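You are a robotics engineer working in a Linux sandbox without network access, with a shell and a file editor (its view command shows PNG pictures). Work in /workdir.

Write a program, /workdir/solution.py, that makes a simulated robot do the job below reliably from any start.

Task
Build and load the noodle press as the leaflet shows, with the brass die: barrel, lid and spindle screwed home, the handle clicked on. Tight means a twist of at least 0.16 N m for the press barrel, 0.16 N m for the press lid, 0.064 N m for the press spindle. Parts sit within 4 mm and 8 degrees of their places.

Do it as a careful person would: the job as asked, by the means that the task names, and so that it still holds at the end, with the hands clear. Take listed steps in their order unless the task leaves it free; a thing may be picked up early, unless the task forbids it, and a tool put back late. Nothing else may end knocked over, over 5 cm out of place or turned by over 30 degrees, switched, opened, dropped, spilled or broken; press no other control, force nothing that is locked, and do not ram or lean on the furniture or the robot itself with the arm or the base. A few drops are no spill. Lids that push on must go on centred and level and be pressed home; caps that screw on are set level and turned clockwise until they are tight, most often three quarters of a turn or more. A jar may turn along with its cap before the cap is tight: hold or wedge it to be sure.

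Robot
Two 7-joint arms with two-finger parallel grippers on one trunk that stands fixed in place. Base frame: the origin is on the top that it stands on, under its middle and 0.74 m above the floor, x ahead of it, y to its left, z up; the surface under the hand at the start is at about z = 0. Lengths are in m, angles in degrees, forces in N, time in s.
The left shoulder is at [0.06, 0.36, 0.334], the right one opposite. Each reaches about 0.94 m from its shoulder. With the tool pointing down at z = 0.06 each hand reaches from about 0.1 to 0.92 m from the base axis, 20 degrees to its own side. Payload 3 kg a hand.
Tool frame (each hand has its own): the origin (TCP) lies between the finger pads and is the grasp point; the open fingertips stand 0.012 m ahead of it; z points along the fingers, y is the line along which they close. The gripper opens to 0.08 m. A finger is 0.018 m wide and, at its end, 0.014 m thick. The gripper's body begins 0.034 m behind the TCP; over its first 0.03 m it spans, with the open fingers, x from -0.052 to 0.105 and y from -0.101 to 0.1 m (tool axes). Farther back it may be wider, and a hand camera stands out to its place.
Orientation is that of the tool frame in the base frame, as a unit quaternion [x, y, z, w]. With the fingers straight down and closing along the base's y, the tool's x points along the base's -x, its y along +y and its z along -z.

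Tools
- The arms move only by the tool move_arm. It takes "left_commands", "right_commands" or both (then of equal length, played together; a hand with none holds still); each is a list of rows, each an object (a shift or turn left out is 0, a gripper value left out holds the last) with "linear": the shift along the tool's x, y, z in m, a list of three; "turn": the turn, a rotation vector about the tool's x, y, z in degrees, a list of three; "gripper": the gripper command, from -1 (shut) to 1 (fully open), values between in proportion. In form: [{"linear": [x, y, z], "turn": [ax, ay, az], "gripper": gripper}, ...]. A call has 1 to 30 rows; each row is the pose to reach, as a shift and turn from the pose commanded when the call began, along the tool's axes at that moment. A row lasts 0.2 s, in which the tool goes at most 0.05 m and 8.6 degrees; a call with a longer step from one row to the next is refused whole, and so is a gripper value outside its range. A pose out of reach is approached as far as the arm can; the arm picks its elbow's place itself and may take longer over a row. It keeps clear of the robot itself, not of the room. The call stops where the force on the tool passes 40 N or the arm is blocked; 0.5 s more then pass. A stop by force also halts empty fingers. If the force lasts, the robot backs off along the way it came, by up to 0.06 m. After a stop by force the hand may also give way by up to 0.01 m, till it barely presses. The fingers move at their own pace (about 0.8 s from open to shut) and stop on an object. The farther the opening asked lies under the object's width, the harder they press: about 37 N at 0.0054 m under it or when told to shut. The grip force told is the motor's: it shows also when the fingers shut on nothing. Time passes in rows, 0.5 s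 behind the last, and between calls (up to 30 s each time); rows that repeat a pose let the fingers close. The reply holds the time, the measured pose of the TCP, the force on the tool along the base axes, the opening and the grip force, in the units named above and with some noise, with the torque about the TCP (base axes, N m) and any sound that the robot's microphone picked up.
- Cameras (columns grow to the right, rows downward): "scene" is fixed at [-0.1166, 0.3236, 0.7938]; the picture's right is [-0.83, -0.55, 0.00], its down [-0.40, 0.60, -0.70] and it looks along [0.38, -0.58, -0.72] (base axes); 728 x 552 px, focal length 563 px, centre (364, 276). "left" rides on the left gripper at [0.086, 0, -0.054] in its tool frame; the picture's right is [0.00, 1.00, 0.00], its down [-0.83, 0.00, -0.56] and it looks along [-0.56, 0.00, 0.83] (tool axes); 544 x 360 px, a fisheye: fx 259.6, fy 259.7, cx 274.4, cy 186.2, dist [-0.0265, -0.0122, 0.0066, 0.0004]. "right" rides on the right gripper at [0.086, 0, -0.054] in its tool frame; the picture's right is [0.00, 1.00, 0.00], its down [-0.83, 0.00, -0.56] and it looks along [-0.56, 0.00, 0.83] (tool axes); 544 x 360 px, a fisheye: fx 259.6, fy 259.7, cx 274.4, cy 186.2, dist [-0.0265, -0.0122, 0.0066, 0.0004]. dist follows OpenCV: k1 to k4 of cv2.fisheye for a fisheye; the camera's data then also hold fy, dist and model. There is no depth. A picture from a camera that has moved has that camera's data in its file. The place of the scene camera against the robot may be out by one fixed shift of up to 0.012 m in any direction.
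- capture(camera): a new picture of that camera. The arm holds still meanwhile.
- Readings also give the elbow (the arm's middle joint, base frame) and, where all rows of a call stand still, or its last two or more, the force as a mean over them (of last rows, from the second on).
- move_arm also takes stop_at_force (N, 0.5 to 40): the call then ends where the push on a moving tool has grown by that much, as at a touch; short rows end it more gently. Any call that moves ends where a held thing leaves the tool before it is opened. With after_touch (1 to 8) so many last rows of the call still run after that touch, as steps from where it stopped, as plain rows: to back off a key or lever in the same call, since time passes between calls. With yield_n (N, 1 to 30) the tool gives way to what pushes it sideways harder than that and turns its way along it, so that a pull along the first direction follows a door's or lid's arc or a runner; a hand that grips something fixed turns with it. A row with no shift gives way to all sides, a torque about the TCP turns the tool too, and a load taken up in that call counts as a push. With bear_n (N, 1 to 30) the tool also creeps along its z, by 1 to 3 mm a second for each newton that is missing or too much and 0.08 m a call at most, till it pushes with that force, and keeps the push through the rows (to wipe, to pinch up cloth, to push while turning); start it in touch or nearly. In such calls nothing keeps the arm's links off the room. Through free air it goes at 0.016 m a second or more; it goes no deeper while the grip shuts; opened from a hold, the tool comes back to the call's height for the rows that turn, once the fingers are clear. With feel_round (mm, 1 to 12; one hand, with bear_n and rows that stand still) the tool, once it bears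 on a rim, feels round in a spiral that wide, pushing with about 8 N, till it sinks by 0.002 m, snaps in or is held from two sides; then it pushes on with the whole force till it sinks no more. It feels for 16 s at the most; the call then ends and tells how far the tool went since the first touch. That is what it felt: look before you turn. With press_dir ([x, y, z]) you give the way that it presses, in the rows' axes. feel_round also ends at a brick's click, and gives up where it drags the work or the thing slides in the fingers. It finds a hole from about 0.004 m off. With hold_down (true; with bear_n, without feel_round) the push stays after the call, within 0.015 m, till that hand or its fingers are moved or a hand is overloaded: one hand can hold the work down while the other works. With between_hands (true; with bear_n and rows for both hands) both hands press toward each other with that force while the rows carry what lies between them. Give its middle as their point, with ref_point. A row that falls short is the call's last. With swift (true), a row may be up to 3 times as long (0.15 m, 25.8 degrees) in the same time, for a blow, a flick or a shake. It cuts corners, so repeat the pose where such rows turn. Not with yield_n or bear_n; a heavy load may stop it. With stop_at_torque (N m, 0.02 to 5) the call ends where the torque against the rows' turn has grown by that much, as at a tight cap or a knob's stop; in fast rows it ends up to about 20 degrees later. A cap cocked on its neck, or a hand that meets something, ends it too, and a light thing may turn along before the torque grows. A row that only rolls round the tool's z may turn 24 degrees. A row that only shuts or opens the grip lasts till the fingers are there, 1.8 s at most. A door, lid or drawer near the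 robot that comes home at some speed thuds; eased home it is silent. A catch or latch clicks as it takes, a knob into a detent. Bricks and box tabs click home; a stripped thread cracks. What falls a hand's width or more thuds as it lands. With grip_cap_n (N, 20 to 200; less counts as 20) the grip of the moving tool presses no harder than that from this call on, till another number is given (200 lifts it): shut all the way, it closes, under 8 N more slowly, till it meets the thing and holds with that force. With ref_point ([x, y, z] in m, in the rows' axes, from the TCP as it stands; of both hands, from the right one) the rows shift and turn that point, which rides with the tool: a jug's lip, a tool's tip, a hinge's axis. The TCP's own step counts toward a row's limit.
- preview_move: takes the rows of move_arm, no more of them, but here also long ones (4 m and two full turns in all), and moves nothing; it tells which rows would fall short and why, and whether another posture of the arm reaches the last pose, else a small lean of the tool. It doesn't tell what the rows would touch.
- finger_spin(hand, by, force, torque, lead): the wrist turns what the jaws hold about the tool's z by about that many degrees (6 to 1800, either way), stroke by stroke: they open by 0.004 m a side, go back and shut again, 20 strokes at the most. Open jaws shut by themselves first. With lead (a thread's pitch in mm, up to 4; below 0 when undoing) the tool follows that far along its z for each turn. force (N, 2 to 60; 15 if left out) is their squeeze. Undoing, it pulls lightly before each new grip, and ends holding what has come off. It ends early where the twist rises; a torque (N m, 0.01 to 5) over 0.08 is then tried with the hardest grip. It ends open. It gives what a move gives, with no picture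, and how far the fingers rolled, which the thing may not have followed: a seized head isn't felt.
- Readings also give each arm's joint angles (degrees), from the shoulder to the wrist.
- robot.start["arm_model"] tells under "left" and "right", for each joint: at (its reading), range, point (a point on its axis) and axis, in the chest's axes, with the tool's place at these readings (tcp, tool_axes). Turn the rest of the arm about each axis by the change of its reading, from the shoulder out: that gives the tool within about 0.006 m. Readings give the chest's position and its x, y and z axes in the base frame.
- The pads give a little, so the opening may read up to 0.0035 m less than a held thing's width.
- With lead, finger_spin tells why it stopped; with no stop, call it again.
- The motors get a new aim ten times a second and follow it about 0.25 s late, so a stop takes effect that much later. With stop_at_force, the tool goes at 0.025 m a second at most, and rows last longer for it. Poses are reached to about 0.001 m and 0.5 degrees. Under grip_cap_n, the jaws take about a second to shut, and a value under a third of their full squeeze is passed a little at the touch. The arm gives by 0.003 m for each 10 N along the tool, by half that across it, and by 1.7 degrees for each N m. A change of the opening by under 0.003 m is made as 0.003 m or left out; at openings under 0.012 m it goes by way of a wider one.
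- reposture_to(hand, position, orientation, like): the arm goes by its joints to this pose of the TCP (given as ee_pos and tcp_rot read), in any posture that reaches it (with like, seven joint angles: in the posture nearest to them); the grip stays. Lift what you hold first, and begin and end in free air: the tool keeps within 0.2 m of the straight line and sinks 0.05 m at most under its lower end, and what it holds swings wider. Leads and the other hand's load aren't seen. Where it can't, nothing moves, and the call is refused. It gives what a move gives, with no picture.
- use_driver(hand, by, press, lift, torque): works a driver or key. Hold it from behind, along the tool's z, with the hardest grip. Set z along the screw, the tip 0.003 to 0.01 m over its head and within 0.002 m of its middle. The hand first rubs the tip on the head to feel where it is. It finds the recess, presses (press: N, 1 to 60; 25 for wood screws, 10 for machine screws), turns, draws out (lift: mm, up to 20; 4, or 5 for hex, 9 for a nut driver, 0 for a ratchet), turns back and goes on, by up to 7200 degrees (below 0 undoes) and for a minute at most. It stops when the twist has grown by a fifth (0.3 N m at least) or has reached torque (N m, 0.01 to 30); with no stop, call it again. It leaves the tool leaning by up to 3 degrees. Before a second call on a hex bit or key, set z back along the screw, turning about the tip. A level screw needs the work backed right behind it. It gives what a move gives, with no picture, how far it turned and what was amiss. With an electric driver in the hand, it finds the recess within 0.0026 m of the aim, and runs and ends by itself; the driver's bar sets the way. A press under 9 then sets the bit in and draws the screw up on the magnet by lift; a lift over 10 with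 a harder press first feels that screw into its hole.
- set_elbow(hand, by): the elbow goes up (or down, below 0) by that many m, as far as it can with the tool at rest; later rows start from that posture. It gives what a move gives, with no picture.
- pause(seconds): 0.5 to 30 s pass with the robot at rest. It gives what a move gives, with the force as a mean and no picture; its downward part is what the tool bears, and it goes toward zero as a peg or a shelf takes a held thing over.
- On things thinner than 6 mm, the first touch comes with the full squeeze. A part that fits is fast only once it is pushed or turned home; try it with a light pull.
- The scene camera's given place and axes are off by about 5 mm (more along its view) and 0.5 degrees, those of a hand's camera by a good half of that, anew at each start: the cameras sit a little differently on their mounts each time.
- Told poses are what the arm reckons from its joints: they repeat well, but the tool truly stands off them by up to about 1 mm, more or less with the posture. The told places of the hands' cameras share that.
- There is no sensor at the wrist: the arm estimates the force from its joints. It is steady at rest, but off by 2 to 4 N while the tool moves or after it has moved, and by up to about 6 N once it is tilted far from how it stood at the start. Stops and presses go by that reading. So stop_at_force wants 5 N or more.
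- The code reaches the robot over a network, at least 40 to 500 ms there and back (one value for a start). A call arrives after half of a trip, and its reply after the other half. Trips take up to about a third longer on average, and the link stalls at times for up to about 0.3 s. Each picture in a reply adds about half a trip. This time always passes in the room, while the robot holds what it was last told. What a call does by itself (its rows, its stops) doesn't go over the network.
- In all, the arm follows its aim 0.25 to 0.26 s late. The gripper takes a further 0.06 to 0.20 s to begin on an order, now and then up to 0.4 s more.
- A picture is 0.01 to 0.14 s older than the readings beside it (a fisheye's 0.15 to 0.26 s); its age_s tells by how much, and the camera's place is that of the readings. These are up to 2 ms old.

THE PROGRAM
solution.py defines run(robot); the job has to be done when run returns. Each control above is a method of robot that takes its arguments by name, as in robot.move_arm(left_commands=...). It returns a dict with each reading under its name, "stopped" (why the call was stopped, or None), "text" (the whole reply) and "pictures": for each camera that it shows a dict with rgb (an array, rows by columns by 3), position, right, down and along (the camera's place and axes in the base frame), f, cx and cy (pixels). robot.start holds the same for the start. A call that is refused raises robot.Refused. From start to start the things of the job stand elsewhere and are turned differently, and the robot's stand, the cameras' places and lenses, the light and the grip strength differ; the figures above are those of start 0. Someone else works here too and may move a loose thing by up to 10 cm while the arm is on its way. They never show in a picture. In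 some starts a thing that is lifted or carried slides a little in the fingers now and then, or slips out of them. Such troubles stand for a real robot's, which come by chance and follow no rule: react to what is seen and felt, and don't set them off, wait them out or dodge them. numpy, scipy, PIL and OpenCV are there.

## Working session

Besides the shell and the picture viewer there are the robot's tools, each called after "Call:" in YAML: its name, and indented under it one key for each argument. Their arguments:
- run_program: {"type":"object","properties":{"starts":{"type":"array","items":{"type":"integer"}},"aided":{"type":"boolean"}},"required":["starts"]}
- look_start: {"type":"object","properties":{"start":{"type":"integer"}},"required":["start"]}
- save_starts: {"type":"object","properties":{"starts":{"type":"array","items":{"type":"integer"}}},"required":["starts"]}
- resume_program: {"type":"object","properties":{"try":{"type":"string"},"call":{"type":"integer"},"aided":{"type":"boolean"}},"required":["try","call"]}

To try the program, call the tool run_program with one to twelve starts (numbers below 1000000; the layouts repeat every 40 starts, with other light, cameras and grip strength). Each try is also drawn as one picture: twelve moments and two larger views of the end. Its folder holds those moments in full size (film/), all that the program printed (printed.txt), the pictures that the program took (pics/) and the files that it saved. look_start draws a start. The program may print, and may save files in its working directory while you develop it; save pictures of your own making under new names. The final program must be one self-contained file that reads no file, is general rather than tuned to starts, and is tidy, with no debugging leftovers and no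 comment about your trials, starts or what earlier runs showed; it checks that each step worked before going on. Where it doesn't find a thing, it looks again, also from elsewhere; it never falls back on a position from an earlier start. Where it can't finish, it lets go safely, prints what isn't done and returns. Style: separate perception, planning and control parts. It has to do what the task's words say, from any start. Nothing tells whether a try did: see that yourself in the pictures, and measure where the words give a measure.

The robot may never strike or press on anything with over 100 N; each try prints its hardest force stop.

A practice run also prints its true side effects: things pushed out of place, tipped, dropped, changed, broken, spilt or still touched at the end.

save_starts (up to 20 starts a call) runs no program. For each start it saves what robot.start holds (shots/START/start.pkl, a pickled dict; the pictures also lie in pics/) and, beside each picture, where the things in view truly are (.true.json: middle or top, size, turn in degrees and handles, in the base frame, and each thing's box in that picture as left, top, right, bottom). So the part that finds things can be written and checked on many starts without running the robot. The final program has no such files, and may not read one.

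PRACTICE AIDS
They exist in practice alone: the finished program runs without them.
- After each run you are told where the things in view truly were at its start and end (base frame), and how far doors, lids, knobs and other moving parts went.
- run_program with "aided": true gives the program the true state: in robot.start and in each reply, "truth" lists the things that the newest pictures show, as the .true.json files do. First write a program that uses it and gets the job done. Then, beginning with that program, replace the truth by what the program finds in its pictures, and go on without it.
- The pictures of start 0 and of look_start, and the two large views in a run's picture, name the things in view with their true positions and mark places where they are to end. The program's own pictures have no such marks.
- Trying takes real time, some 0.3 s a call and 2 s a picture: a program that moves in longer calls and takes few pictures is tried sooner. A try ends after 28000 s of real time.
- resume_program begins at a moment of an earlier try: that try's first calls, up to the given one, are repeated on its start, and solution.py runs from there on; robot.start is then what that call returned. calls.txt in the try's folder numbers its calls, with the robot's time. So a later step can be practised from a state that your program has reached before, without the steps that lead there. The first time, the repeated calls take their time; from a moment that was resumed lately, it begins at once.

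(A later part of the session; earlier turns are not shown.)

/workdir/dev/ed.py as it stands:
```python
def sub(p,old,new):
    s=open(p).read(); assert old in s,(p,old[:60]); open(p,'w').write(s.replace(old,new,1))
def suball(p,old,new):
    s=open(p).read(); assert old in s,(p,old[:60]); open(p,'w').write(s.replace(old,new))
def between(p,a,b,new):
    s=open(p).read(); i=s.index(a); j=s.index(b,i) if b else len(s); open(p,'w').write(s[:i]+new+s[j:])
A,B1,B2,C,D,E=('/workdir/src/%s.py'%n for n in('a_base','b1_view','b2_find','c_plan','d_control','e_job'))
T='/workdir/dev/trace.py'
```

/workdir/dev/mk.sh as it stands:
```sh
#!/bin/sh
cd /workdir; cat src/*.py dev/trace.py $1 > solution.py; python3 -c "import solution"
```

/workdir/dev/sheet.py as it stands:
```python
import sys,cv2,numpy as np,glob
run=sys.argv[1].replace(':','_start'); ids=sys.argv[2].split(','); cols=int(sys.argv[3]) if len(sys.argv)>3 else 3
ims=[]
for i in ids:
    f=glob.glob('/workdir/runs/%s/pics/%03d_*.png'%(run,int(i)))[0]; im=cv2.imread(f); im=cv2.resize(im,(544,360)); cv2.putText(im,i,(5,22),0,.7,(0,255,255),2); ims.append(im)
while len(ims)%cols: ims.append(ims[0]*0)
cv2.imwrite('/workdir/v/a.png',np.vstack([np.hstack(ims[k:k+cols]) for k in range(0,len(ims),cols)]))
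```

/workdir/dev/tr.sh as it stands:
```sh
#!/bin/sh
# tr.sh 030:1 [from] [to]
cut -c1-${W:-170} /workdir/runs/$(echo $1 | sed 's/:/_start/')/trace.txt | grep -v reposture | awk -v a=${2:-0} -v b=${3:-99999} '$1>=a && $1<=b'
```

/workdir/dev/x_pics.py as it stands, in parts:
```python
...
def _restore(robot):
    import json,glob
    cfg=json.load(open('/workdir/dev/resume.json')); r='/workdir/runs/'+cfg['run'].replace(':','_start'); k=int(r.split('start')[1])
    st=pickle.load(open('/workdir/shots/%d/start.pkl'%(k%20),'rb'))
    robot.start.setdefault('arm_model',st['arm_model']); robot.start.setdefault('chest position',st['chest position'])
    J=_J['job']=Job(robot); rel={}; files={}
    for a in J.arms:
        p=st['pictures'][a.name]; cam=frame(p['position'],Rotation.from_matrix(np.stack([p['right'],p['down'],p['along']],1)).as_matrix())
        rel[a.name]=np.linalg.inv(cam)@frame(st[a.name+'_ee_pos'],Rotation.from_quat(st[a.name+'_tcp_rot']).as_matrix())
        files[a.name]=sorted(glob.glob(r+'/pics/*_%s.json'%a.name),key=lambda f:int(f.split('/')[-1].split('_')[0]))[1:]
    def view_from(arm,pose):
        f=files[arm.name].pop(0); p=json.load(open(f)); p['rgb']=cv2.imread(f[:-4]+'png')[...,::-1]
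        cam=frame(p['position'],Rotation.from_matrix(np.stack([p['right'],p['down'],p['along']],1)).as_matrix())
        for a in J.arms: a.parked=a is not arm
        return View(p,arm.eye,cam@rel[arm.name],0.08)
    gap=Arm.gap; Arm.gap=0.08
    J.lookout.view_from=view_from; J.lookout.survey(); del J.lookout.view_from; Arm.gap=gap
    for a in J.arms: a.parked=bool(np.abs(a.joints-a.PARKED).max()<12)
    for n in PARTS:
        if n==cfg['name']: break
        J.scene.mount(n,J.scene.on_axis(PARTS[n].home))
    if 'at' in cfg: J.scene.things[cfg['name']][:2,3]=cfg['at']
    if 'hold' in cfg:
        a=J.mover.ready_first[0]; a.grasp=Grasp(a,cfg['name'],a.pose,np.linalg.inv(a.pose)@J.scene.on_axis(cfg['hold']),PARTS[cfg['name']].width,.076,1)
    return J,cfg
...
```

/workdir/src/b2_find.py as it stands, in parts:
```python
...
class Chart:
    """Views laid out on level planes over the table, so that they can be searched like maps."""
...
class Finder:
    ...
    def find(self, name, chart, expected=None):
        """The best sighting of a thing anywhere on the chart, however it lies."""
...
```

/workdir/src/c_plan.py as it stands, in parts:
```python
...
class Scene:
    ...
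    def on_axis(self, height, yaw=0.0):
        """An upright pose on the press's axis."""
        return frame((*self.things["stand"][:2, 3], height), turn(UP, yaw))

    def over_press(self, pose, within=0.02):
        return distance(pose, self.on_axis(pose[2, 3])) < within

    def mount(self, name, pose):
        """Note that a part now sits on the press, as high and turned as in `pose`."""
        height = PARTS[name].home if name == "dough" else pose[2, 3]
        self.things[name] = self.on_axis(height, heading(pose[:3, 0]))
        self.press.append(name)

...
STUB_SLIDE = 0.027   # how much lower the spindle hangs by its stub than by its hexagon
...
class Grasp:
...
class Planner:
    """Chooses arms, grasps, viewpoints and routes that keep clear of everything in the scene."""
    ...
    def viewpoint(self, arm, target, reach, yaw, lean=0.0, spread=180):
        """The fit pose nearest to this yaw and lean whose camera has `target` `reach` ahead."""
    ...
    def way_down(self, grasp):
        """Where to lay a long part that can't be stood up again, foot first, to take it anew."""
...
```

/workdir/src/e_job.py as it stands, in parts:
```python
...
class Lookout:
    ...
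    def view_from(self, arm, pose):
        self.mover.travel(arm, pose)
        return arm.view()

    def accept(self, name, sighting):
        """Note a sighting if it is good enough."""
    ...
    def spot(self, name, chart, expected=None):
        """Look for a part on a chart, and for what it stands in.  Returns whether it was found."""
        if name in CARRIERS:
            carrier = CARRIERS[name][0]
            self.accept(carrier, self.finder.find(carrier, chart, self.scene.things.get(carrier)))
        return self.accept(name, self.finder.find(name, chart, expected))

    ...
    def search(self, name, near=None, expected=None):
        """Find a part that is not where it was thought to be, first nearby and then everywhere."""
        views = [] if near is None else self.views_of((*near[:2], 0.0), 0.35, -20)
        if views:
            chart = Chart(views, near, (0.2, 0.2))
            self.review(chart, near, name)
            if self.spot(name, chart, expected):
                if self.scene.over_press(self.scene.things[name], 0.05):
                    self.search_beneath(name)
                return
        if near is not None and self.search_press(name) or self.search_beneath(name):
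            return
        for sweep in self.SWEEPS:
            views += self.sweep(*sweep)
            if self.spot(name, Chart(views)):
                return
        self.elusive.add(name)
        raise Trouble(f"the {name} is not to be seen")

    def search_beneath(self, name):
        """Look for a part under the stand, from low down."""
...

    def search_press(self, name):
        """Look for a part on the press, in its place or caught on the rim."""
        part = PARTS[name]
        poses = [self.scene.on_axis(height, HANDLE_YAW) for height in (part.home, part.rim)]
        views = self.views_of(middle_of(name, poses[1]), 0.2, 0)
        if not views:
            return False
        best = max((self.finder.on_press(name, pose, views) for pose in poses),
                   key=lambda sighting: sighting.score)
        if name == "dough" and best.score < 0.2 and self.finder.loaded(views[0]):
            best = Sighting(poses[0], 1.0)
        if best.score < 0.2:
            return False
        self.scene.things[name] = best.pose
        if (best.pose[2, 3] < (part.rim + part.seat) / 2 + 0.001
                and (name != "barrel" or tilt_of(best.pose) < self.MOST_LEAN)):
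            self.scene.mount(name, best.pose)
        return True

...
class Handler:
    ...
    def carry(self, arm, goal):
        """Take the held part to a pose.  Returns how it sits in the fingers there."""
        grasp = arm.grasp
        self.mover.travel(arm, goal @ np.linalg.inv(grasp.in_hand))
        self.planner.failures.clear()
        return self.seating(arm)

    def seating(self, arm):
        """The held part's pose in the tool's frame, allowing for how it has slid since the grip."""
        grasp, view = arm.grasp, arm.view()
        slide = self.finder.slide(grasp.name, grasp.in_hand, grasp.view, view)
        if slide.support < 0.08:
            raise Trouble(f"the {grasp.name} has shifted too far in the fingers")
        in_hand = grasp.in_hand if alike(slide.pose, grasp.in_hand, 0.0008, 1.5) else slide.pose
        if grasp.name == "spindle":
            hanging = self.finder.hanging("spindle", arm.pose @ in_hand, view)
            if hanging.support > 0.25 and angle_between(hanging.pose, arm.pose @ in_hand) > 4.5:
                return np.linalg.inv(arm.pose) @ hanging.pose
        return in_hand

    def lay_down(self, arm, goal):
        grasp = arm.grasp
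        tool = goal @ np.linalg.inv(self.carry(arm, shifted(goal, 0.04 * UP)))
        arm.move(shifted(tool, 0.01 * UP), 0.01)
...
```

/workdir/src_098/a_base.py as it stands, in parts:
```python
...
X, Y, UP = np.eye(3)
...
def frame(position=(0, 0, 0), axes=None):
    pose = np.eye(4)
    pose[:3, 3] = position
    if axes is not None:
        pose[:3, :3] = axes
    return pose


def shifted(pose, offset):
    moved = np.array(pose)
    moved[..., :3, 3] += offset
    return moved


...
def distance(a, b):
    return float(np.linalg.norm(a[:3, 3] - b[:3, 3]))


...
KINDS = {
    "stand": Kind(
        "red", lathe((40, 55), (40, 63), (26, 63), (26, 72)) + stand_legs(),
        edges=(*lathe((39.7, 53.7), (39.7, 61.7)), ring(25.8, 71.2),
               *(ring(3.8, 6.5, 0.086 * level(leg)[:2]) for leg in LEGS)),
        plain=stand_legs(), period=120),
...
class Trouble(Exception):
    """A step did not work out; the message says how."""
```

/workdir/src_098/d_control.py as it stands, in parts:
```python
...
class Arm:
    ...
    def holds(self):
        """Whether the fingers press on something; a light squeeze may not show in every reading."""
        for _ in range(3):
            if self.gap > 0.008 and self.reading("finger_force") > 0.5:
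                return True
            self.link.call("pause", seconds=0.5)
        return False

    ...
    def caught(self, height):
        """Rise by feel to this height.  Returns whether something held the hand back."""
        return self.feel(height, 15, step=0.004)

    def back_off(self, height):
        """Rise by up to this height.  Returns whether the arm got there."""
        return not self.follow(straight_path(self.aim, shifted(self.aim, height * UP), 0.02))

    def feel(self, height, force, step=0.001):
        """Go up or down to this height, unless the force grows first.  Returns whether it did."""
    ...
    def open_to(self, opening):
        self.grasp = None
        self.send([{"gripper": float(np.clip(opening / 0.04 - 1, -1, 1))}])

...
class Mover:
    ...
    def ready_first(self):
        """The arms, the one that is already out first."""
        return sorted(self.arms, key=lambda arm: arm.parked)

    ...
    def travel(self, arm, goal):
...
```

```bash
cd /workdir && python3 - <<'EOF'
exec(open('/workdir/dev/ed.py').read())
sub(E,'''            if self.spot(name, Chart(views)):
                return
        self.elusive.add(name)
        raise Trouble(f"the {name} is not to be seen")
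''','''            if self.spot(name, Chart(views)):
                return
        self.elusive.add(name)
        if not self.search_around(name):
            raise Trouble(f"the {name} is not to be seen")
''')
sub(E,'''    def search_press(self, name):
''','''    def search_around(self, name):
        """Look for a part at the stand's foot, from every side that a hand gets to."""
        foot, sightings = self.scene.on_axis(0.0)[:3, 3], []
        for arm in self.mover.ready_first:
            for yaw in range(-180, 180, 45):
                pose = self.planner.viewpoint(arm, foot, 0.22, yaw, 15, 15)
                if pose is not None:
                    chart = Chart([self.view_from(arm, pose)], foot, (0.1, 0.1))
                    sightings.append(self.finder.find(name, chart))
        best = max(sightings, key=lambda sighting: sighting.score, default=None)
        return best is not None and self.accept(name, best)

    def search_press(self, name):
''')
EOF
grep -n "least\|faintest\|lookalike" src/a_base.py src/b1_view.py | head -30; cat dev/trace.py | head -80
```

```text
src/a_base.py:15:from scipy.optimize import least_squares
src/a_base.py:206:    least: float = 0.08   # the lowest score at which it counts as seen
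src/a_base.py:207:    lookalike: float = 0.17   # the score that other things may reach which merely resemble it
src/a_base.py:210:    def faintest(self):
src/a_base.py:212:        return 0.4 * self.least
src/a_base.py:233:        plain=lathe((7, 12), (7, 14)), rests=(0, 90), lookalike=0.33),
src/a_base.py:238:        hollow=drum(0.0228, 0.019, 0.1), rests=(92.7, 0, 180), least=0.15),
src/a_base.py:240:                  rests=(0, 90), least=0.15),
src/a_base.py:254:        core=lathe((10.3, 72.5), (10.3, 85.5)), rests=(86.7,), period=60, lookalike=0.2),
src/a_base.py:258:        least=0.15),
src/b1_view.py:272:    values = least_squares(lambda values: np.append(shifts_at(values), 2 * values),


# ---- development trace (not part of the final program) ----
import pickle, time, functools, traceback
_NAMES={'brass vermicelli die':'die','rice dough roll':'dough','press piston':'piston','press barrel':'barrel','press lid':'lid','press spindle':'spindle','press handle':'handle','dough saucer':'saucer','spindle block':'block'}
_LOG=[]; _TRUE={}; _OUT=open('trace.txt','w'); _J={}
def _t(*a):
    print('%6.1f'%(_J['job'].link.readings['time_s'] if 'job' in _J else 0),*a,file=_OUT,flush=True)
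def _r(v,k=1000,n=1): return np.round(np.asarray(v,float)*k,n).tolist()
def _err(name,pose):
    t=_TRUE.get(name)
    if t is None: return '(not in view)'
    return 'err %s tilt %.0f/%s'%(_r(middle_of(name,pose)-t['centre']),tilt_of(pose),t['tilt'])+(' yaw %.0f/%s'%(heading(pose[:3,0]),t['yaw']) if name in('handle','spindle') else '')
_call=Link.call
def _call2(self,tool,**kw):
    q0=self.readings.get(kw.get('hand','')+'_joint angles'); t0=self.readings['time_s']
    try: r=_call(self,tool,**kw)
    except Trouble as e:
        _t('   REFUSED',str(e)[:150],_r(q0 or [],1,0),_r(kw.get('like',[]),1,0),_r(kw.get('position',[]),1,2)); raise
    if tool=='capture':
        _TRUE.clear()
        for t in r.get('truth') or []:
            if t['name'] in _NAMES: _TRUE[_NAMES[t['name']]]=t
        a=next(a for a in _J['job'].arms if a.name==kw['camera']); p=dict(r['pictures'][a.name]); rgb=p.pop('rgb')
        st=[f.name for f in traceback.extract_stack() if f.name in('sweep','calibrate','search','search_press','confirm','close_on','seating','at_home','askew','click_on')]
        _LOG.append(dict(tag=(st[-1] if st else '?')+' '+_J.get('name',''),arm=a.name,pic=p,png=cv2.imencode('.png',rgb)[1],truth=r.get('truth'),tool=a.pose,gap=a.gap,joints=a.joints,
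                         mount=a.eye.mount.copy(),wood=a.eye.wood.copy(),things={k:v.copy() for k,v in _J['job'].scene.things.items()},mounted=list(_J['job'].scene.press),in_hand=a.grasp and a.grasp.in_hand.copy(),t=self.readings['time_s']))
    elif r.get('stopped') and kw.get('stop_at_force')==12:
        a=next(a for a in _J['job'].arms if a.name+'_commands' in kw); _t('   TOUCH',r['stopped'][:150],_r(a.pose[:3,3]),_r(a.reading('force'),1),_r(a.reading('moment'),1,2),_r(a.joints,1,0))
    elif (r.get('stopped') and 'as was asked' not in r['stopped']) or r.get('heard') or tool=='finger_spin':
        _t('  ',tool,(r.get('stopped') or '')[:(200 if 'feel_round' in kw else 75)],r.get('heard') or '',r.get('fingers rolled',''))
    elif tool=='set_elbow': _t('   elbow',_r(q0,1,0),'->',_r(r[kw['hand']+'_joint angles'],1,0))
    elif tool=='reposture_to': _t('   reposture',kw['hand'],_r(kw['position'],1,2),'from',_r(q0,1,0),'to',_r(kw['like'],1,0),'got',_r(r[kw['hand']+'_joint angles'],1,0),'%.1fs'%(r['time_s']-t0)) if abs(kw['position'][1])<.9 and abs(q0[2]+90)+abs(q0[1]+30)>3 else None
    elif tool=='preview_move' and 'fall short' in r['text']: _t('   preview',r['text'][:330].replace('\n',' '))
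    return r
Link.call=_call2
def _wrap(cls,fn,before=None,after=None):
    f=getattr(cls,fn)
    def g(self,*a,**k):
        if before: before(self,*a,**k)
        t0=time.process_time(); r=f(self,*a,**k); _J['cpu']=time.process_time()-t0
        if after: after(self,r,*a,**k)
        return r
    setattr(cls,fn,g)
_wrap(Job,'fit',lambda s,n:(_J.update(name=n),_t('FIT',n)))
_wrap(Job,'recover',lambda s,n:_t('RECOVER',n,_r(min(s.arms,key=lambda a:a.parked).pose[:3,3],1,3)))
_wrap(Lookout,'accept',None,lambda s,r,n,x:_t(' see',len(_LOG)-1,n,'%.2f'%x.score,r,_err(n,x.pose)) if _J.get('name') or not r else None)
_wrap(Lookout,'calibrate',None,lambda s,r:_t(' press',_r(s.scene.things['stand'][:3,3]),*[_r(a.eye.mount[:3,3]) for a in s.mover.arms]))
_wrap(Planner,'transfer',None,lambda s,r,n:_t(' plan',n,'NONE') if r is None else _t(' plan',n,r.grasp.arm.name,'press' if r.rest is None else 'table %s tilt %.0f'%(_r(r.goal[:3,3],1,3),tilt_of(r.goal)),'lean %.0f->%.0f'%(180-tilt_of(r.grasp.tool),180-tilt_of(r.goal@np.linalg.inv(r.grasp.in_hand))),'open %.3f cost %.1f cpu %.1f'%(r.grasp.opening,r.grasp.cost,_J['cpu'])))
def _fit(tag):
    def f(s,r,n,pose,v):
        v=v[0] if isinstance(v,list) else v
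        d=np.linalg.inv(v.tool)
        _t(' '+tag,len(_LOG)-1,'%.2f/%.2f'%(r.support,r.fill),'moved',_r((d@r.pose-d@pose)[:3,3]),'%.1f deg'%angle_between(pose,r.pose),_err(n,r.pose),'gap %.4f'%v.gap,'(before %s)'%_err(n,pose) if tag=='hanging' else '')
    return f
_wrap(Finder,'leaning',None,lambda s,r,n,v:_t(' leaning',len(_LOG)-1,'%.2f'%r.support,'%.1f deg'%tilt_of(r.pose),_err(n,r.pose)))
for _n in('gripped','hanging','on_press'): _wrap(Finder,_n,None,_fit(_n))
_wrap(Finder,'slide',None,lambda s,r,n,h,a,b:_t(' slide',len(_LOG)-1,'%.2f'%r.support,_r((r.pose-h)[:3,3]),'%.1f deg'%angle_between(r.pose,h),_err(n,b.tool@r.pose),'(before %s)'%_err(n,b.tool@h)))
_wrap(Finder,'loaded',None,lambda s,r,v:_t(' loaded',r))
_wrap(Planner,'shove',None,lambda s,r,n:_t(' shove',n,r.arm.name,'top' if r.on_top else 'push',_r(r.tool[:3,3]),_r(r.shift),'lean %.0f swing %.0f cpu %.1f'%(180-tilt_of(r.tool),heading(np.cross(r.tool[:3,1],UP))-heading(r.shift),_J['cpu'])))
_wrap(Arm,'feel_round',lambda s,f:_J.update(p0=s.pose[:3,3]),lambda s,r,*a:_t('  round',_r(s.pose[:3,3]-_J['p0']),_r(s.pose[:3,3]),'part z %.4f'%(s.pose@s.grasp.in_hand)[2,3] if s.grasp else '',_r(s.reading('force'),1)))
_wrap(Mover,'cross',None,lambda s,r,a,g:None if r else _t('  no cross',a.name,_r(a.aim[:3,3],1,2),_r(a.joints,1,0),'->',_r(g[:3,3],1,2),_r(a.kinematics.posture(g),1,0)))
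_wrap(Mover,'climb',lambda s,a:_t('  CLIMB',a.name,_r(a.aim[:3,3],1,2)))
_wrap(Arm,'wipe',None,lambda s,r,*a:_t('  wipe',_r(s.pose[:3,3]),_r(s.reading('force'),1)))
_wrap(Arm,'feel',None,lambda s,r,h,f,**k:_t('  feel',r,'to %.4f at'%h,_r(s.pose[:3,3]),'part z %.4f'%(s.pose@s.grasp.in_hand)[2,3] if s.grasp else '',_r(s.reading('force'),1)) if r or f!=12 else None)
_wrap(Arm,'grip_softly',None,lambda s,r,w,q:_t('  soft',s.gap,s.reading('finger_force'),r,q))
_wrap(Arm,'grip',None,lambda s,r,w:_t('  grip',r,s.gap,s.reading('finger_force'),_r(s.pose[:3,3]),_r(s.reading('force'),1)) if not r else None)
_wrap(Arm,'orbit',None,lambda s,r,*a:_t('  orbit',_r((s.pose@s.grasp.in_hand)[:3,3]),_r(s.reading('force'),1)))
_wrap(Arm,'spin',None,lambda s,r,*a:_t('  spin',s.name,r,_r(s.pose[:3,3])))
_Tr=Trouble.__init__
Trouble.__init__=lambda s,m:(_Tr(s,m),_t('TROUBLE',m[:140]))[0]
def run(robot):
    _J['job']=Job(robot)
    try: _J['job'].run()
    finally:
        _t('END'); pickle.dump(_LOG,open('log.pkl','wb'))
```

```bash
cd /workdir && python3 - <<'EOF'
exec(open('/workdir/dev/ed.py').read())
sub(E,'''        self.elusive.add(name)
        if not self.search_around(name):
            raise''','''        if not self.search_around(name):
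            self.elusive.add(name)
            raise''')
EOF
echo '{"run":"099:417","name":"spindle"}' > dev/resume.json; dev/mk.sh dev/x_pics.py; sed -n 296,322p runs/099_start417/calls.txt | tr '\n' ';'
```

```text
296 666.8 s move_arm;297 668.4 s move_arm;298 687.8 s finger_spin;299 689.0 s set_elbow;300 717.1 s finger_spin;301 718.1 s set_elbow;302 743.1 s finger_spin;303 744.2 s set_elbow;304 745.2 s move_arm;305 747.2 s move_arm;306 747.5 s capture;307 748.7 s preview_move;308 753.9 s move_arm;309 754.2 s capture;310 756.0 s preview_move;311 757.4 s move_arm;312 759.0 s move_arm;313 762.0 s move_arm;314 763.6 s move_arm;315 765.1 s move_arm;316 765.4 s capture;317 767.5 s move_arm;318 769.5 s move_arm;319 771.3 s preview_move;320 774.4 s move_arm;321 775.7 s pause;322 776.9 s pause;
```

Call:
resume_program:
  try: "099_start417"
  call: 331
  aided: true

```text
start 417: the program ran to its end; ended at 2533 s after 672 calls; force stops 0; side effects: wb wok ring was pushed out of place; np barrel was dropped, not set down; np spindle was dropped, not set down; picture: runs/107_start417/film.png
truly, at the start (base frame, m): brass vermicelli die middle [0.362, 0.011, 0.007], turned -87.0 degrees; rice dough roll middle [0.378, 0.182, 0.034], turned 67.0 degrees; press piston middle [0.387, -0.266, 0.012], turned 35.0 degrees; press barrel middle [0.158, 0.129, 0.027], turned -39.0 degrees; press lid middle [0.385, -0.131, 0.019], turned 134.0 degrees; press spindle middle [0.245, -0.214, 0.056], turned -112.0 degrees; press handle middle [0.281, -0.372, 0.012], turned -63.0 degrees; leaflet middle [0.665, 0.028, 0.133], turned -89.0 degrees; dough saucer middle [0.378, 0.182, 0.007], turned 67.0 degrees; steel ribbon die middle [0.26, 0.18, 0.007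], turned -90.0 degrees; spindle block middle [0.245, -0.214, 0.015], turned 68.0 degrees
truly, at the end (base frame, m): press barrel middle [0.31, -0.06, 0.108], turned -37.0 degrees; press lid middle [0.31, -0.06, 0.162], turned -107.0 degrees; press spindle middle [0.297, -0.109, 0.009], turned -6.0 degrees; press handle middle [0.281, -0.372, 0.012], turned -63.0 degrees
Trying again, as the spindle has slid down between the fingers.
Trying again, as the right hand met something on its way down.
Trying again, as the fingers did not get hold of the spindle.
Trying again, as the spindle keeps turning up elsewhere.
Trying again, as the spindle has slid down between the fingers.
Trying again, as the spindle keeps turning up elsewhere.
Trying again, as the spindle keeps turning up elsewhere.
Trying again, as the fingers did not get hold of the spindle.
Trying again, as the fingers did not get hold of the spindle.
Stopped the spindle could not be fitted
```

```bash
cd /workdir && W=170 dev/tr.sh 107:417 | head -150
```

```text
 788.7  press [308.9, -59.7, 0.0] [0.9, 0.4, -5.6] [-1.9, 2.8, -4.4]
 788.7 RECOVER spindle [0.303, -0.149, 0.36]
 828.2  see 1 block 0.83 True err [-0.8, 0.6, 0.0] tilt 0/0
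 828.2  see 1 handle 0.74 True err [0.2, 1.0, -0.5] tilt 0/0 yaw 118/-63.0
 828.2  see 1 block 0.13 True err [-0.8, 0.6, 0.0] tilt 0/0
 828.2  see 1 spindle 0.02 False err [-25.6, -241.3, 0.2] tilt 87/87 yaw 28/-2.0
 843.6  on_press 3 0.05/0.01 moved [0.8, 1.6, -7.1] 3.5 deg err [12.7, 46.5, 215.1] tilt 0/87 yaw 87/-2.0 gap 0.0320 
 843.6  on_press 3 0.07/0.16 moved [8.0, 2.7, -8.9] 5.5 deg err [16.2, 52.8, 229.9] tilt 0/87 yaw 96/-2.0 gap 0.0320 
 895.1  see 11 block 0.13 True (not in view)
 895.1  see 11 spindle 0.07 False err [104.4, 805.9, 0.2] tilt 87/87 yaw 137/-2.0
 948.2  see 19 block 0.13 True (not in view)
 948.2  see 19 spindle 0.12 True err [91.1, 755.5, 0.2] tilt 87/87 yaw -5/-2.0
 948.2 FIT spindle
 948.2  plan spindle NONE
 948.2  shove spindle left push [361.7, 651.8, 20.7] [99.6, -8.6, 0.0] lean 0 swing 0 cpu 2.9
 960.6  see 20 block 0.01 False (not in view)
 960.6  see 20 spindle 0.12 True err [87.6, 759.7, 0.2] tilt 87/87 yaw -1/-2.0
 969.7    TOUCH stopped in row 6 (left hand): the force on the tool changed by as much as was asked; the commanded pose now lies on the row's line, as far along as th [37
 985.8  see 22 block 0.00 False (not in view)
 985.8  see 22 spindle 0.13 True err [226.8, 750.4, 0.2] tilt 87/87 yaw -12/-2.0
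 985.8  plan spindle left press lean 30->57 open 0.038 cost 2.6 cpu 0.4
 993.4  see 23 block 0.00 False (not in view)
 993.4  see 23 spindle 0.06 False err [112.6, 714.7, 0.2] tilt 87/87 yaw -151/-2.0
1004.8  see 25 block 0.00 False (not in view)
1004.8  see 25 spindle 0.10 True err [222.3, 741.8, 0.2] tilt 87/87 yaw 168/-2.0
1004.8  plan spindle NONE
1004.8  shove spindle left top [520.3, 635.8, 33.8] [-14.0, -63.5, 0.0] lean 0 swing 0 cpu 5.5
1019.2  see 26 block 0.00 False (not in view)
1019.2  see 26 spindle 0.08 True err [214.7, 701.5, 0.2] tilt 87/87 yaw -33/-2.0
1030.3  see 28 block 0.00 False (not in view)
1030.3  see 28 spindle 0.13 True err [233.7, 754.3, 0.2] tilt 87/87 yaw 179/-2.0
1030.3  plan spindle NONE
1030.3  shove spindle left push [532.9, 741.2, 20.7] [-0.5, -35.0, 0.0] lean 0 swing 120 cpu 4.4
1041.7  see 29 block 0.00 False (not in view)
1041.7  see 29 spindle 0.11 True err [233.2, 748.7, 0.2] tilt 87/87 yaw -175/-2.0
1067.9  see 31 block 0.00 False (not in view)
1067.9  see 31 spindle 0.16 True err [166.1, 686.0, 0.2] tilt 87/87 yaw 91/-2.0
1067.9  plan spindle left press lean 40->47 open 0.027 cost 6.3 cpu 0.9
1074.2  see 32 block 0.00 False (not in view)
1074.2  see 32 spindle 0.11 True err [167.2, 688.3, 0.2] tilt 87/87 yaw 89/-2.0
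1085.8  gripped 33 0.16/1.00 moved [-0.0, 0.0, -0.0] 0.0 deg err [167.2, 688.5, 0.2] tilt 87/87 yaw 89/-2.0 gap 0.0164 
1088.0 TROUBLE the spindle has slid down between the fingers
1088.0 RECOVER spindle [0.494, 0.581, 0.057]
1090.2   feel False to 0.0775 at [493.4, 581.1, 77.4] part z 0.0640 [1.0, 1.2, -1.6]
1106.3   feel True to 0.0415 at [415.2, -240.6, 56.0] part z 0.0007 [1.5, -2.3, -0.3]
1119.8  see 35 block 0.74 True err [-0.4, -0.4, 0.0] tilt 0/0
1119.8  see 35 spindle 0.21 True err [5.4, -3.4, 18.5] tilt 64/87 yaw 167/-2.0
1119.8  plan spindle NONE
1119.8  shove spindle right top [310.0, -131.5, 68.0] [28.7, -95.8, 0.0] lean 59 swing 0 cpu 14.7
1157.6  see 36 block 0.00 False err [4.4, -0.4, 0.0] tilt 0/0
1157.6  see 36 spindle 0.08 True err [1.9, -6.7, 19.6] tilt 62/87 yaw 173/-2.0
1169.5   feel False to 0.0560 at [308.2, -131.8, 57.3]  [-1.0, 1.5, 1.8]
1183.5  see 38 block 0.81 True err [-1.5, 0.5, 0.0] tilt 0/0
1183.5  see 38 block 0.81 True err [-1.5, 0.5, 0.0] tilt 0/0
1183.5  see 38 spindle 0.19 True err [-0.5, 0.7, 0.2] tilt 87/87 yaw 175/-2.0
1183.5  plan spindle NONE
1183.5  shove spindle right top [316.3, -118.7, 35.7] [81.4, -58.0, 0.0] lean 59 swing -0 cpu 9.4
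1204.3  see 39 block 0.81 True err [0.3, 0.6, 0.0] tilt 0/0
1204.3  see 39 spindle 0.15 True err [2.4, -7.8, 0.2] tilt 87/87 yaw 177/-2.0
1216.3   feel False to 0.0237 at [314.0, -119.3, 25.9]  [0.4, -0.8, 4.3]
1229.7  see 41 block 0.79 True err [-1.1, 0.1, 0.0] tilt 0/0
1229.7  see 41 block 0.79 True err [-1.1, 0.1, 0.0] tilt 0/0
1229.7  see 41 spindle 0.20 True err [-0.3, 0.8, 0.2] tilt 87/87 yaw 175/-2.0
1229.7  plan spindle NONE
1229.7  shove spindle left push [286.4, -194.7, 23.1] [3.0, 34.9, 0.0] lean 20 swing -240 cpu 10.2
1265.9  see 42 block 0.73 True err [-1.3, -0.2, 0.0] tilt 0/0
1265.9  see 42 spindle 0.11 True err [-0.0, -6.8, 0.2] tilt 87/87 yaw 179/-2.0
1291.0  see 44 block 0.77 True err [0.0, 0.6, 0.0] tilt 0/0
1291.0  see 44 block 0.77 True err [0.0, 0.6, 0.0] tilt 0/0
1291.0  see 44 spindle 0.11 True err [197.4, -123.5, 0.2] tilt 87/87 yaw 76/-2.0
1291.0  plan spindle right press lean 15->72 open 0.038 cost 2.4 cpu 0.7
1314.0  see 45 block 0.00 False err [0.0, 0.6, 0.0] tilt 0/0
1314.0  see 45 spindle 0.09 True err [203.3, -135.3, 0.2] tilt 87/87 yaw 42/-2.0
1314.0  plan spindle right press lean 30->57 open 0.038 cost 3.2 cpu 0.7
1320.5  see 46 block 0.16 True err [3.5, -2.2, 0.0] tilt 0/0
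1320.5  see 46 spindle 0.12 True err [210.0, -126.8, 0.2] tilt 87/87 yaw 36/-2.0
1329.8    TOUCH stopped in row 5 (right hand): the force on the tool changed by as much as was asked; the commanded pose now lies on the row's line, as far along as t [52
1329.8   feel True to 0.0174 at [525.4, -255.7, 53.7]  [-2.2, 1.4, 3.3]
1329.8 TROUBLE the right hand met something on its way down
1329.8 RECOVER spindle [0.525, -0.256, 0.054]
1346.3  see 48 block 0.79 True err [-0.6, -0.8, 0.0] tilt 0/0
1346.3  see 48 spindle 0.17 True err [5.9, 0.7, 18.7] tilt 64/87 yaw 170/-2.0
1346.3  plan spindle NONE
1346.3  shove spindle right push [376.5, -103.0, 35.7] [-93.7, -34.9, 0.0] lean 59 swing 90 cpu 21.2
1379.8  see 49 block 0.74 True err [2.1, -0.5, 0.0] tilt 0/0
1379.8  see 49 spindle 0.13 True err [-4.9, 40.1, 0.2] tilt 87/87 yaw 176/-2.0
1393.4  see 51 block 0.85 True err [-0.0, 0.4, 0.0] tilt 0/0
1393.4  see 51 block 0.85 True err [-0.0, 0.4, 0.0] tilt 0/0
1393.4  see 51 spindle 0.15 True err [114.7, -141.0, 0.2] tilt 87/87 yaw 142/-2.0
1393.4  plan spindle right press lean 30->57 open 0.038 cost 4.2 cpu 0.8
1403.4    elbow [29.0, 4.0, -2.0, 138.0, -15.0, 67.0, -195.0] -> [29.0, 4.0, -2.0, 138.0, -15.0, 67.0, -195.0]
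1405.4  see 52 block 0.29 True err [0.5, -0.2, 0.0] tilt 0/0
1405.4  see 52 spindle 0.08 True err [116.3, -143.6, 0.2] tilt 87/87 yaw 145/-2.0
1421.8   grip False 0.0066 39.0 [430.9, -226.7, 17.2] [2.3, 1.6, 1.8]
1421.8 TROUBLE the fingers did not get hold of the spindle
1421.8 RECOVER spindle [0.431, -0.227, 0.017]
1441.0  see 54 block 0.81 True err [-0.9, 0.2, 0.0] tilt 0/0
1441.0  see 54 handle 0.76 True err [-0.2, -0.1, -0.5] tilt 0/0 yaw 118/-63.0
1441.0  see 54 block 0.81 True err [-0.9, 0.2, 0.0] tilt 0/0
1441.0  see 54 spindle 0.23 True err [-1.5, -15.9, 12.7] tilt 71/87 yaw -4/-2.0
1441.0  plan spindle NONE
1441.0  shove spindle left push [344.2, -131.0, 32.3] [-34.9, 2.3, 0.0] lean 35 swing -60 cpu 13.2
1483.8  on_press 55 0.16/0.28 moved [0.3, -0.0, 0.4] 14.1 deg err [10.1, -15.3, 12.2] tilt 71/87 yaw 10/-2.0 gap 0.0800 
1483.8  see 55 block 0.45 True err [0.9, -1.9, 0.0] tilt 0/0
1483.8  see 55 spindle 0.17 True err [0.9, -4.2, 0.2] tilt 87/87 yaw 176/-2.0
1498.1  see 57 block 0.72 True err [0.4, 0.2, 0.0] tilt 0/0
1498.1  see 57 block 0.72 True err [0.4, 0.2, 0.0] tilt 0/0
1498.1  see 57 spindle 0.17 True err [122.7, -143.7, 0.2] tilt 87/87 yaw 154/-2.0
1498.1  plan spindle right press lean 0->87 open 0.038 cost 1.7 cpu 0.5
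1519.0  see 58 block 0.00 False err [0.4, 0.2, 0.0] tilt 0/0
1519.0  see 58 spindle 0.12 True err [147.2, -103.7, 0.2] tilt 87/87 yaw -41/-2.0
1530.9  see 60 block 0.82 True err [-0.8, -0.3, 0.0] tilt 0/0
1530.9  see 60 spindle 0.18 True err [-0.6, 0.5, 0.2] tilt 87/87 yaw 175/-2.0
1530.9  plan spindle NONE
1530.9  shove spindle right top [316.5, -118.6, 35.7] [-2.8, -34.9, 0.0] lean 59 swing 60 cpu 9.4
1550.7  see 61 block 0.80 True err [1.0, 0.2, 0.0] tilt 0/0
1550.7  see 61 spindle 0.13 True err [2.9, -7.5, 0.2] tilt 87/87 yaw 176/-2.0
1562.7   feel True to 0.0237 at [317.3, -119.2, 24.6]  [0.3, 2.2, 1.5]
1567.9   wipe [315.3, -152.6, 19.8] [0.0, 9.6, 10.5]
1581.0  see 63 block 0.78 True err [-0.2, 0.2, 0.0] tilt 0/0
1581.0  see 63 block 0.78 True err [-0.2, 0.2, 0.0] tilt 0/0
1581.0  see 63 spindle 0.18 True err [186.7, -92.8, 0.2] tilt 87/87 yaw 97/-5.0
1581.0  plan spindle right press lean 15->72 open 0.038 cost 2.2 cpu 0.6
1589.2  see 64 block 0.00 False err [-0.2, 0.2, 0.0] tilt 0/0
1589.2  see 64 spindle 0.16 True err [309.3, -91.3, 0.2] tilt 87/87 yaw -30/-5.0
1600.7  see 66 block 0.52 True err [-1.3, -1.4, 0.0] tilt 0/0
1600.7  see 66 spindle 0.01 False err [316.5, -84.9, 0.2] tilt 87/87 yaw -17/-5.0
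1614.2  on_press 68 0.04/0.00 moved [-2.1, 0.7, -4.8] 6.9 deg err [13.9, 49.3, 212.7] tilt 0/87 yaw 97/-5.0 gap 0.0178 
1614.2  on_press 68 0.05/0.00 moved [-2.0, -0.6, 6.0] 2.9 deg err [13.9, 48.0, 214.9] tilt 0/87 yaw 87/-5.0 gap 0.0178 
1665.1  see 76 block 0.79 True (not in view)
1665.1  see 76 spindle 0.07 False err [237.1, -435.4, 0.2] tilt 87/87 yaw -10/-5.0
1719.9  see 84 block 0.86 True (not in view)
1719.9  see 84 spindle 0.23 True err [3.4, -0.3, 15.6] tilt 68/87 yaw 167/-5.0
1719.9  plan spindle NONE
1719.9  shove spindle right top [307.3, -130.4, 62.1] [97.6, -21.8, 0.0] lean 59 swing -60 cpu 11.9
1744.4  see 85 block 0.00 False err [5.4, 0.7, 0.0] tilt 0/0
1744.4  see 85 spindle 0.10 True err [0.7, -11.5, 13.0] tilt 71/87 yaw 171/-5.0
1756.1   feel False to 0.0501 at [307.0, -131.3, 48.9]  [-2.1, 3.2, 1.1]
1770.2  see 87 block 0.78 True err [-0.2, -0.2, 0.0] tilt 0/0
1770.2  see 87 spindle 0.13 True err [129.7, -183.9, 0.2] tilt 87/87 yaw -150/-5.0
1770.2  plan spindle right press lean 0->87 open 0.038 cost 2.0 cpu 0.6
1780.8  see 88 block 0.00 False err [-0.2, -0.2, 0.0] tilt 0/0
1780.8  see 88 spindle 0.09 True err [127.3, -189.3, 0.2] tilt 87/87 yaw 15/-5.0
1780.8 TROUBLE the spindle keeps turning up elsewhere
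1780.8 RECOVER spindle [0.412, -0.268, 0.074]
1796.3  see 90 block 0.82 True err [-0.7, -0.1, 0.0] tilt 0/0
1796.3  see 90 spindle 0.23 True err [-1.4, 0.2, 0.2] tilt 87/87 yaw 173/-5.0
1796.3  plan spindle NONE
1796.3  shove spindle right top [314.1, -121.7, 35.7] [79.8, -60.2, 0.0] lean 59 swing 0 cpu 11.1
1818.1  see 91 block 0.80 True err [1.0, -0.0, 0.0] tilt 0/0
```

```bash
cd /workdir && for f in runs/*/trace.txt; do grep -A1 "TROUBLE the spindle has slid" $f | grep RECOVER | sed "s|^|$(echo $f | cut -d/ -f2) |"; done | tail -40; echo; grep -l "slid down" runs/09[0-9]_*/printed.txt runs/08[0-9]_*/printed.txt | tr '\n' ' '; echo; grep -h "slipped out" runs/*/printed.txt | sort | uniq -c
```

```text
056_start48  693.1 RECOVER spindle [0.468, -0.251, 0.127]
065_start83  610.7 RECOVER spindle [0.357, -0.194, 0.126]
107_start417 1088.0 RECOVER spindle [0.494, 0.581, 0.057]
107_start417 1935.2 RECOVER spindle [0.496, -0.365, 0.056]

runs/099_start417/printed.txt runs/086_start209/printed.txt 
      1    trouble the part slipped out of the fingers
     16 Trying again, as the barrel slipped out of the fingers.
     26 Trying again, as the die slipped out of the fingers.
     12 Trying again, as the dough slipped out of the fingers.
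     22 Trying again, as the handle slipped out of the fingers.
     12 Trying again, as the lid slipped out of the fingers.
     19 Trying again, as the piston slipped out of the fingers.
     17 Trying again, as the spindle slipped out of the fingers.
```

```bash
cd /workdir && sed -n 195,275p src/a_base.py; python3 dev/sheet.py 099:417 309,316,334,337 2
```

```text
class Kind:
    """What is known beforehand of a kind of thing."""
    colour: str
    solids: tuple         # a few cones that enclose it
    trim: str = ""        # a second colour, if some of it has one
    edges: tuple = ()     # the cones whose rims and flanks show in a picture, if not its solids
    plain: tuple = ()     # the cones that show its colour, if not its solids
    core: tuple = ()      # cones that hide what is behind them, but have no edges of their own
    hollow: Cone = None   # the space inside it that can be looked into
    rests: tuple = (0,)   # the angles about its x axis at which it can rest, the likeliest first
    period: int = 0       # the turn about its axis after which it looks the same; 0 if it is round
    least: float = 0.08   # the lowest score at which it counts as seen
    lookalike: float = 0.17   # the score that other things may reach which merely resemble it

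    @property
    def faintest(self):
        """The lowest score at which it counts as seen once it has proved hard to see."""
        return 0.4 * self.least

    @property
    def colours(self):
        return (self.colour, self.trim) if self.trim else (self.colour,)

    @property
    def height(self):
        return max(cone.end[2] for cone in self.solids)


KINDS = {
    "stand": Kind(
        "red", lathe((40, 55), (40, 63), (26, 63), (26, 72)) + stand_legs(),
        edges=(*lathe((39.7, 53.7), (39.7, 61.7)), ring(25.8, 71.2),
               *(ring(3.8, 6.5, 0.086 * level(leg)[:2]) for leg in LEGS)),
        plain=stand_legs(), period=120),
    "saucer": Kind("steel", lathe((40, 0), (50, 13)), edges=(ring(50, 13),)),
    "block": Kind("beech", lathe((35, 0), (35, 30))),
    "die": Kind(
        "brass", lathe((22, 0), (22, 14)), edges=lathe((21, 0), (22, 1), (22, 13), (21, 14)),
        plain=lathe((7, 12), (7, 14)), rests=(0, 90), lookalike=0.33),
    "barrel": Kind(
        "steel", lathe((29, 0), (29, 19), (25.5, 19), (25.5, 92)),
        edges=(*lathe((29, 0), (29, 19), (25.6, 19), (25.6, 91), (24.6, 92)),
               ring(22.8, 92), ring(20.8, 20), ring(26, 0.1)),
        hollow=drum(0.0228, 0.019, 0.1), rests=(92.7, 0, 180), least=0.15),
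    "dough": Kind("cream", lathe((20, 0), (20, 60)), edges=lathe((20, 0.5), (20, 58.5)),
                  rests=(0, 90), least=0.15),
    "piston": Kind(
        "blue", lathe((22, 0), (22, 24)),
        edges=lathe((19.8, 0), (21.8, 2), (21.8, 23), (20.8, 24)), rests=(0, 90)),
    "lid": Kind(
        "red", lathe((29, 0), (29, 27), (12, 27), (12, 37)),
        edges=(*lathe((29.5, 0), (29, 25.5), (27, 27.5), (12, 27.5), (12, 37)),
               ring(5.9, 37), ring(25.5, 0.1)),
        rests=(0, 90, 180)),
    "spindle": Kind(
        "steel", lathe((6, 0), (6, 72), (10.5, 72), (10.5, 86), (5, 86), (5, 100)),
        edges=(*lathe((5.8, 0), (5.8, 72)), *hexagonal(0.0115, 0.072, 0.086),
               *lathe((5, 86), (5, 99), (4, 100))),
        plain=lathe((6, 40), (6, 84), (10, 84), (10, 86), (5, 86), (5, 100)),
        core=lathe((10.3, 72.5), (10.3, 85.5)), rests=(86.7,), period=60, lookalike=0.2),
    "handle": Kind(
        "walnut", lathe((13, 0), (13, 23)) + handle_grips(), trim="steel",
        edges=HUB_EDGES + handle_grips(), plain=handle_grips(), rests=(0, 90, 180), period=180,
        least=0.15),
}
SHAPES = {**KINDS, "hub": Kind("steel", HUB_EDGES, core=handle_grips())}


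def box_points(xs, ys, zs):
    return np.stack(np.meshgrid(xs, ys, zs), -1).reshape(-1, 3)


FINGERTIP = 0.012


def finger_bodies(opening):
    """The corners of the convex pieces of both fingers, in the tool's frame."""
    pad = box_points((-0.009, 0.009), (0.0, 0.014), (FINGERTIP, -0.008))
    shank = np.vstack([box_points((-0.010, 0.010), (0.003, 0.017), (-0.004,)),
                       box_points((-0.011, 0.011), (0.014, 0.028), (-0.016, -0.034))])
    return [(body + opening / 2 * Y) * (1, side, 1) for body in (pad, shank) for side in (1, -1)]Traceback (most recent call last):
  File "/workdir/dev/sheet.py", line 5, in <module>
    f=glob.glob('/workdir/runs/%s/pics/%03d_*.png'%(run,int(i)))[0]; im=cv2.imread(f); im=cv2.resize(im,(544,360)); cv2.putText(im,i,(5,22),0,.7,(0,255,255),2); ims.append(im)
      ~~~~~~~~~~~~~~~~~~~~~~~~~~~~~~~~~~~~~~~~~~~~~~~~~~~~~~~~~~^^^
IndexError: list index out of range
```

```bash
cd /workdir && python3 - <<'EOF'
exec(open('/workdir/dev/ed.py').read())
sub(E,'''        grasp = arm.grasp
        if grasp and arm.holds() and not (arm.caught(arm.aim[2, 3] + 0.02)
                                          and self.scene.over_press(arm.pose @ grasp.in_hand)):
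            goal, beyond = self.scene.things[grasp.name], 0.0
            if grasp.name == "spindle":
                way = self.planner.way_down(grasp)
                goal, beyond, self.scene.things[grasp.name] = way.goal, 0.02, way.rest
            tool = goal @ np.linalg.inv(grasp.in_hand)
            self.mover.travel(arm, shifted(tool, 0.04 * UP))
            arm.feel(tool[2, 3] - beyond, 6, step=0.003)
        arm.open_to(arm.gap + 0.016)
        arm.back_off(np.clip(0.36 - arm.aim[2, 3], 0, Planner.HOVER))
''','''        grasp = arm.grasp
        if grasp and arm.holds():
            held = arm.pose @ grasp.in_hand
            if grasp.dangles and self.scene.in_block(held):
                arm.feel(grasp.tool[2, 3], 6)
            elif not (arm.caught(arm.aim[2, 3] + 0.02) and self.scene.over_press(held)):
                self.put_back(arm)
        arm.open_to(arm.gap + 0.016)
        arm.back_off(np.clip(0.36 - arm.aim[2, 3], 0, Planner.HOVER))

    def put_back(self, arm):
        """Lower the held part to where it was taken; the spindle is laid on the table instead."""
        grasp = arm.grasp
        goal, beyond = self.scene.things[grasp.name], 0.0
        if grasp.name == "spindle":
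            way = self.planner.way_down(grasp)
            goal, beyond, self.scene.things[grasp.name] = way.goal, 0.02, way.rest
        tool = goal @ np.linalg.inv(grasp.in_hand)
        self.mover.travel(arm, shifted(tool, 0.04 * UP))
        arm.feel(tool[2, 3] - beyond, 6, step=0.003)
''')
sub(C,'''    def mount(self, name, pose):
''','''    def in_block(self, pose):
        """Whether the spindle's tip is in the hole of its block at this pose."""
        block = self.things.get("block")
        return block is not None and distance(pose, block) < KINDS["block"].height - 0.004

    def mount(self, name, pose):
''')
s=open('/workdir/dev/x_pics.py').read()
s=s.replace("    if 'at' in cfg:","""    J.scene.handled.add(cfg['name'])
    if 'slid' in cfg:
        a=J.mover.ready_first[0]; t=shifted(a.pose,-0.04*UP); p=J.scene.things['spindle'].copy(); p[:2,3]=t[:2,3]
        a.grasp=Grasp(a,'spindle',t,np.linalg.inv(t)@p@frame(-STUB_SLIDE*UP),.02,.038,1,None,True); print(a.pose[:3,3],p[:3,3],a.gap)
    if 'at' in cfg:""")
open('/workdir/dev/x_pics.py','w').write(s)
EOF
grep -n "def distance" -A3 src/a_base.py; echo '{"run":"099:417","name":"spindle","slid":1}' > dev/resume.json; dev/mk.sh dev/x_pics.py
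```

```text
74:def distance(a, b):
75-    return float(np.linalg.norm(a[:3, 3] - b[:3, 3]))
76-
77-
```

Call:
resume_program:
  try: "099_start417"
  call: 317
  aided: true

```text
start 417: the program ran to its end; ended at 1091 s after 118 calls; force stops 0; side effects: none; picture: runs/108_start417/film.png
truly, at the start (base frame, m): brass vermicelli die middle [0.362, 0.011, 0.007], turned -87.0 degrees; rice dough roll middle [0.378, 0.182, 0.034], turned 67.0 degrees; press piston middle [0.387, -0.266, 0.012], turned 35.0 degrees; press barrel middle [0.158, 0.129, 0.027], turned -39.0 degrees; press lid middle [0.385, -0.131, 0.019], turned 134.0 degrees; press spindle middle [0.245, -0.214, 0.056], turned -112.0 degrees; press handle middle [0.281, -0.372, 0.012], turned -63.0 degrees; leaflet middle [0.665, 0.028, 0.133], turned -89.0 degrees; dough saucer middle [0.378, 0.182, 0.007], turned 67.0 degrees; steel ribbon die middle [0.26, 0.18, 0.007], turned -90.0 degrees; spindle block middle [0.245, -0.214, 0.015], turned 68.0 degrees
truly, at the end (base frame, m): rice dough roll middle [0.389, 0.185, 0.034], turned 68.0 degrees; press barrel middle [0.31, -0.06, 0.108], turned -37.0 degrees; press lid middle [0.31, -0.06, 0.162], turned -108.0 degrees; press spindle middle [0.31, -0.06, 0.217], turned 15.0 degrees; press handle middle [0.31, -0.06, 0.264], turned 88.0 degrees
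[ 0.2403 -0.2122  0.1273] [ 0.2403 -0.2122  0.006 ] 0.0194
Trying again, as the handle does not sit between the fingers as it should.
done
```

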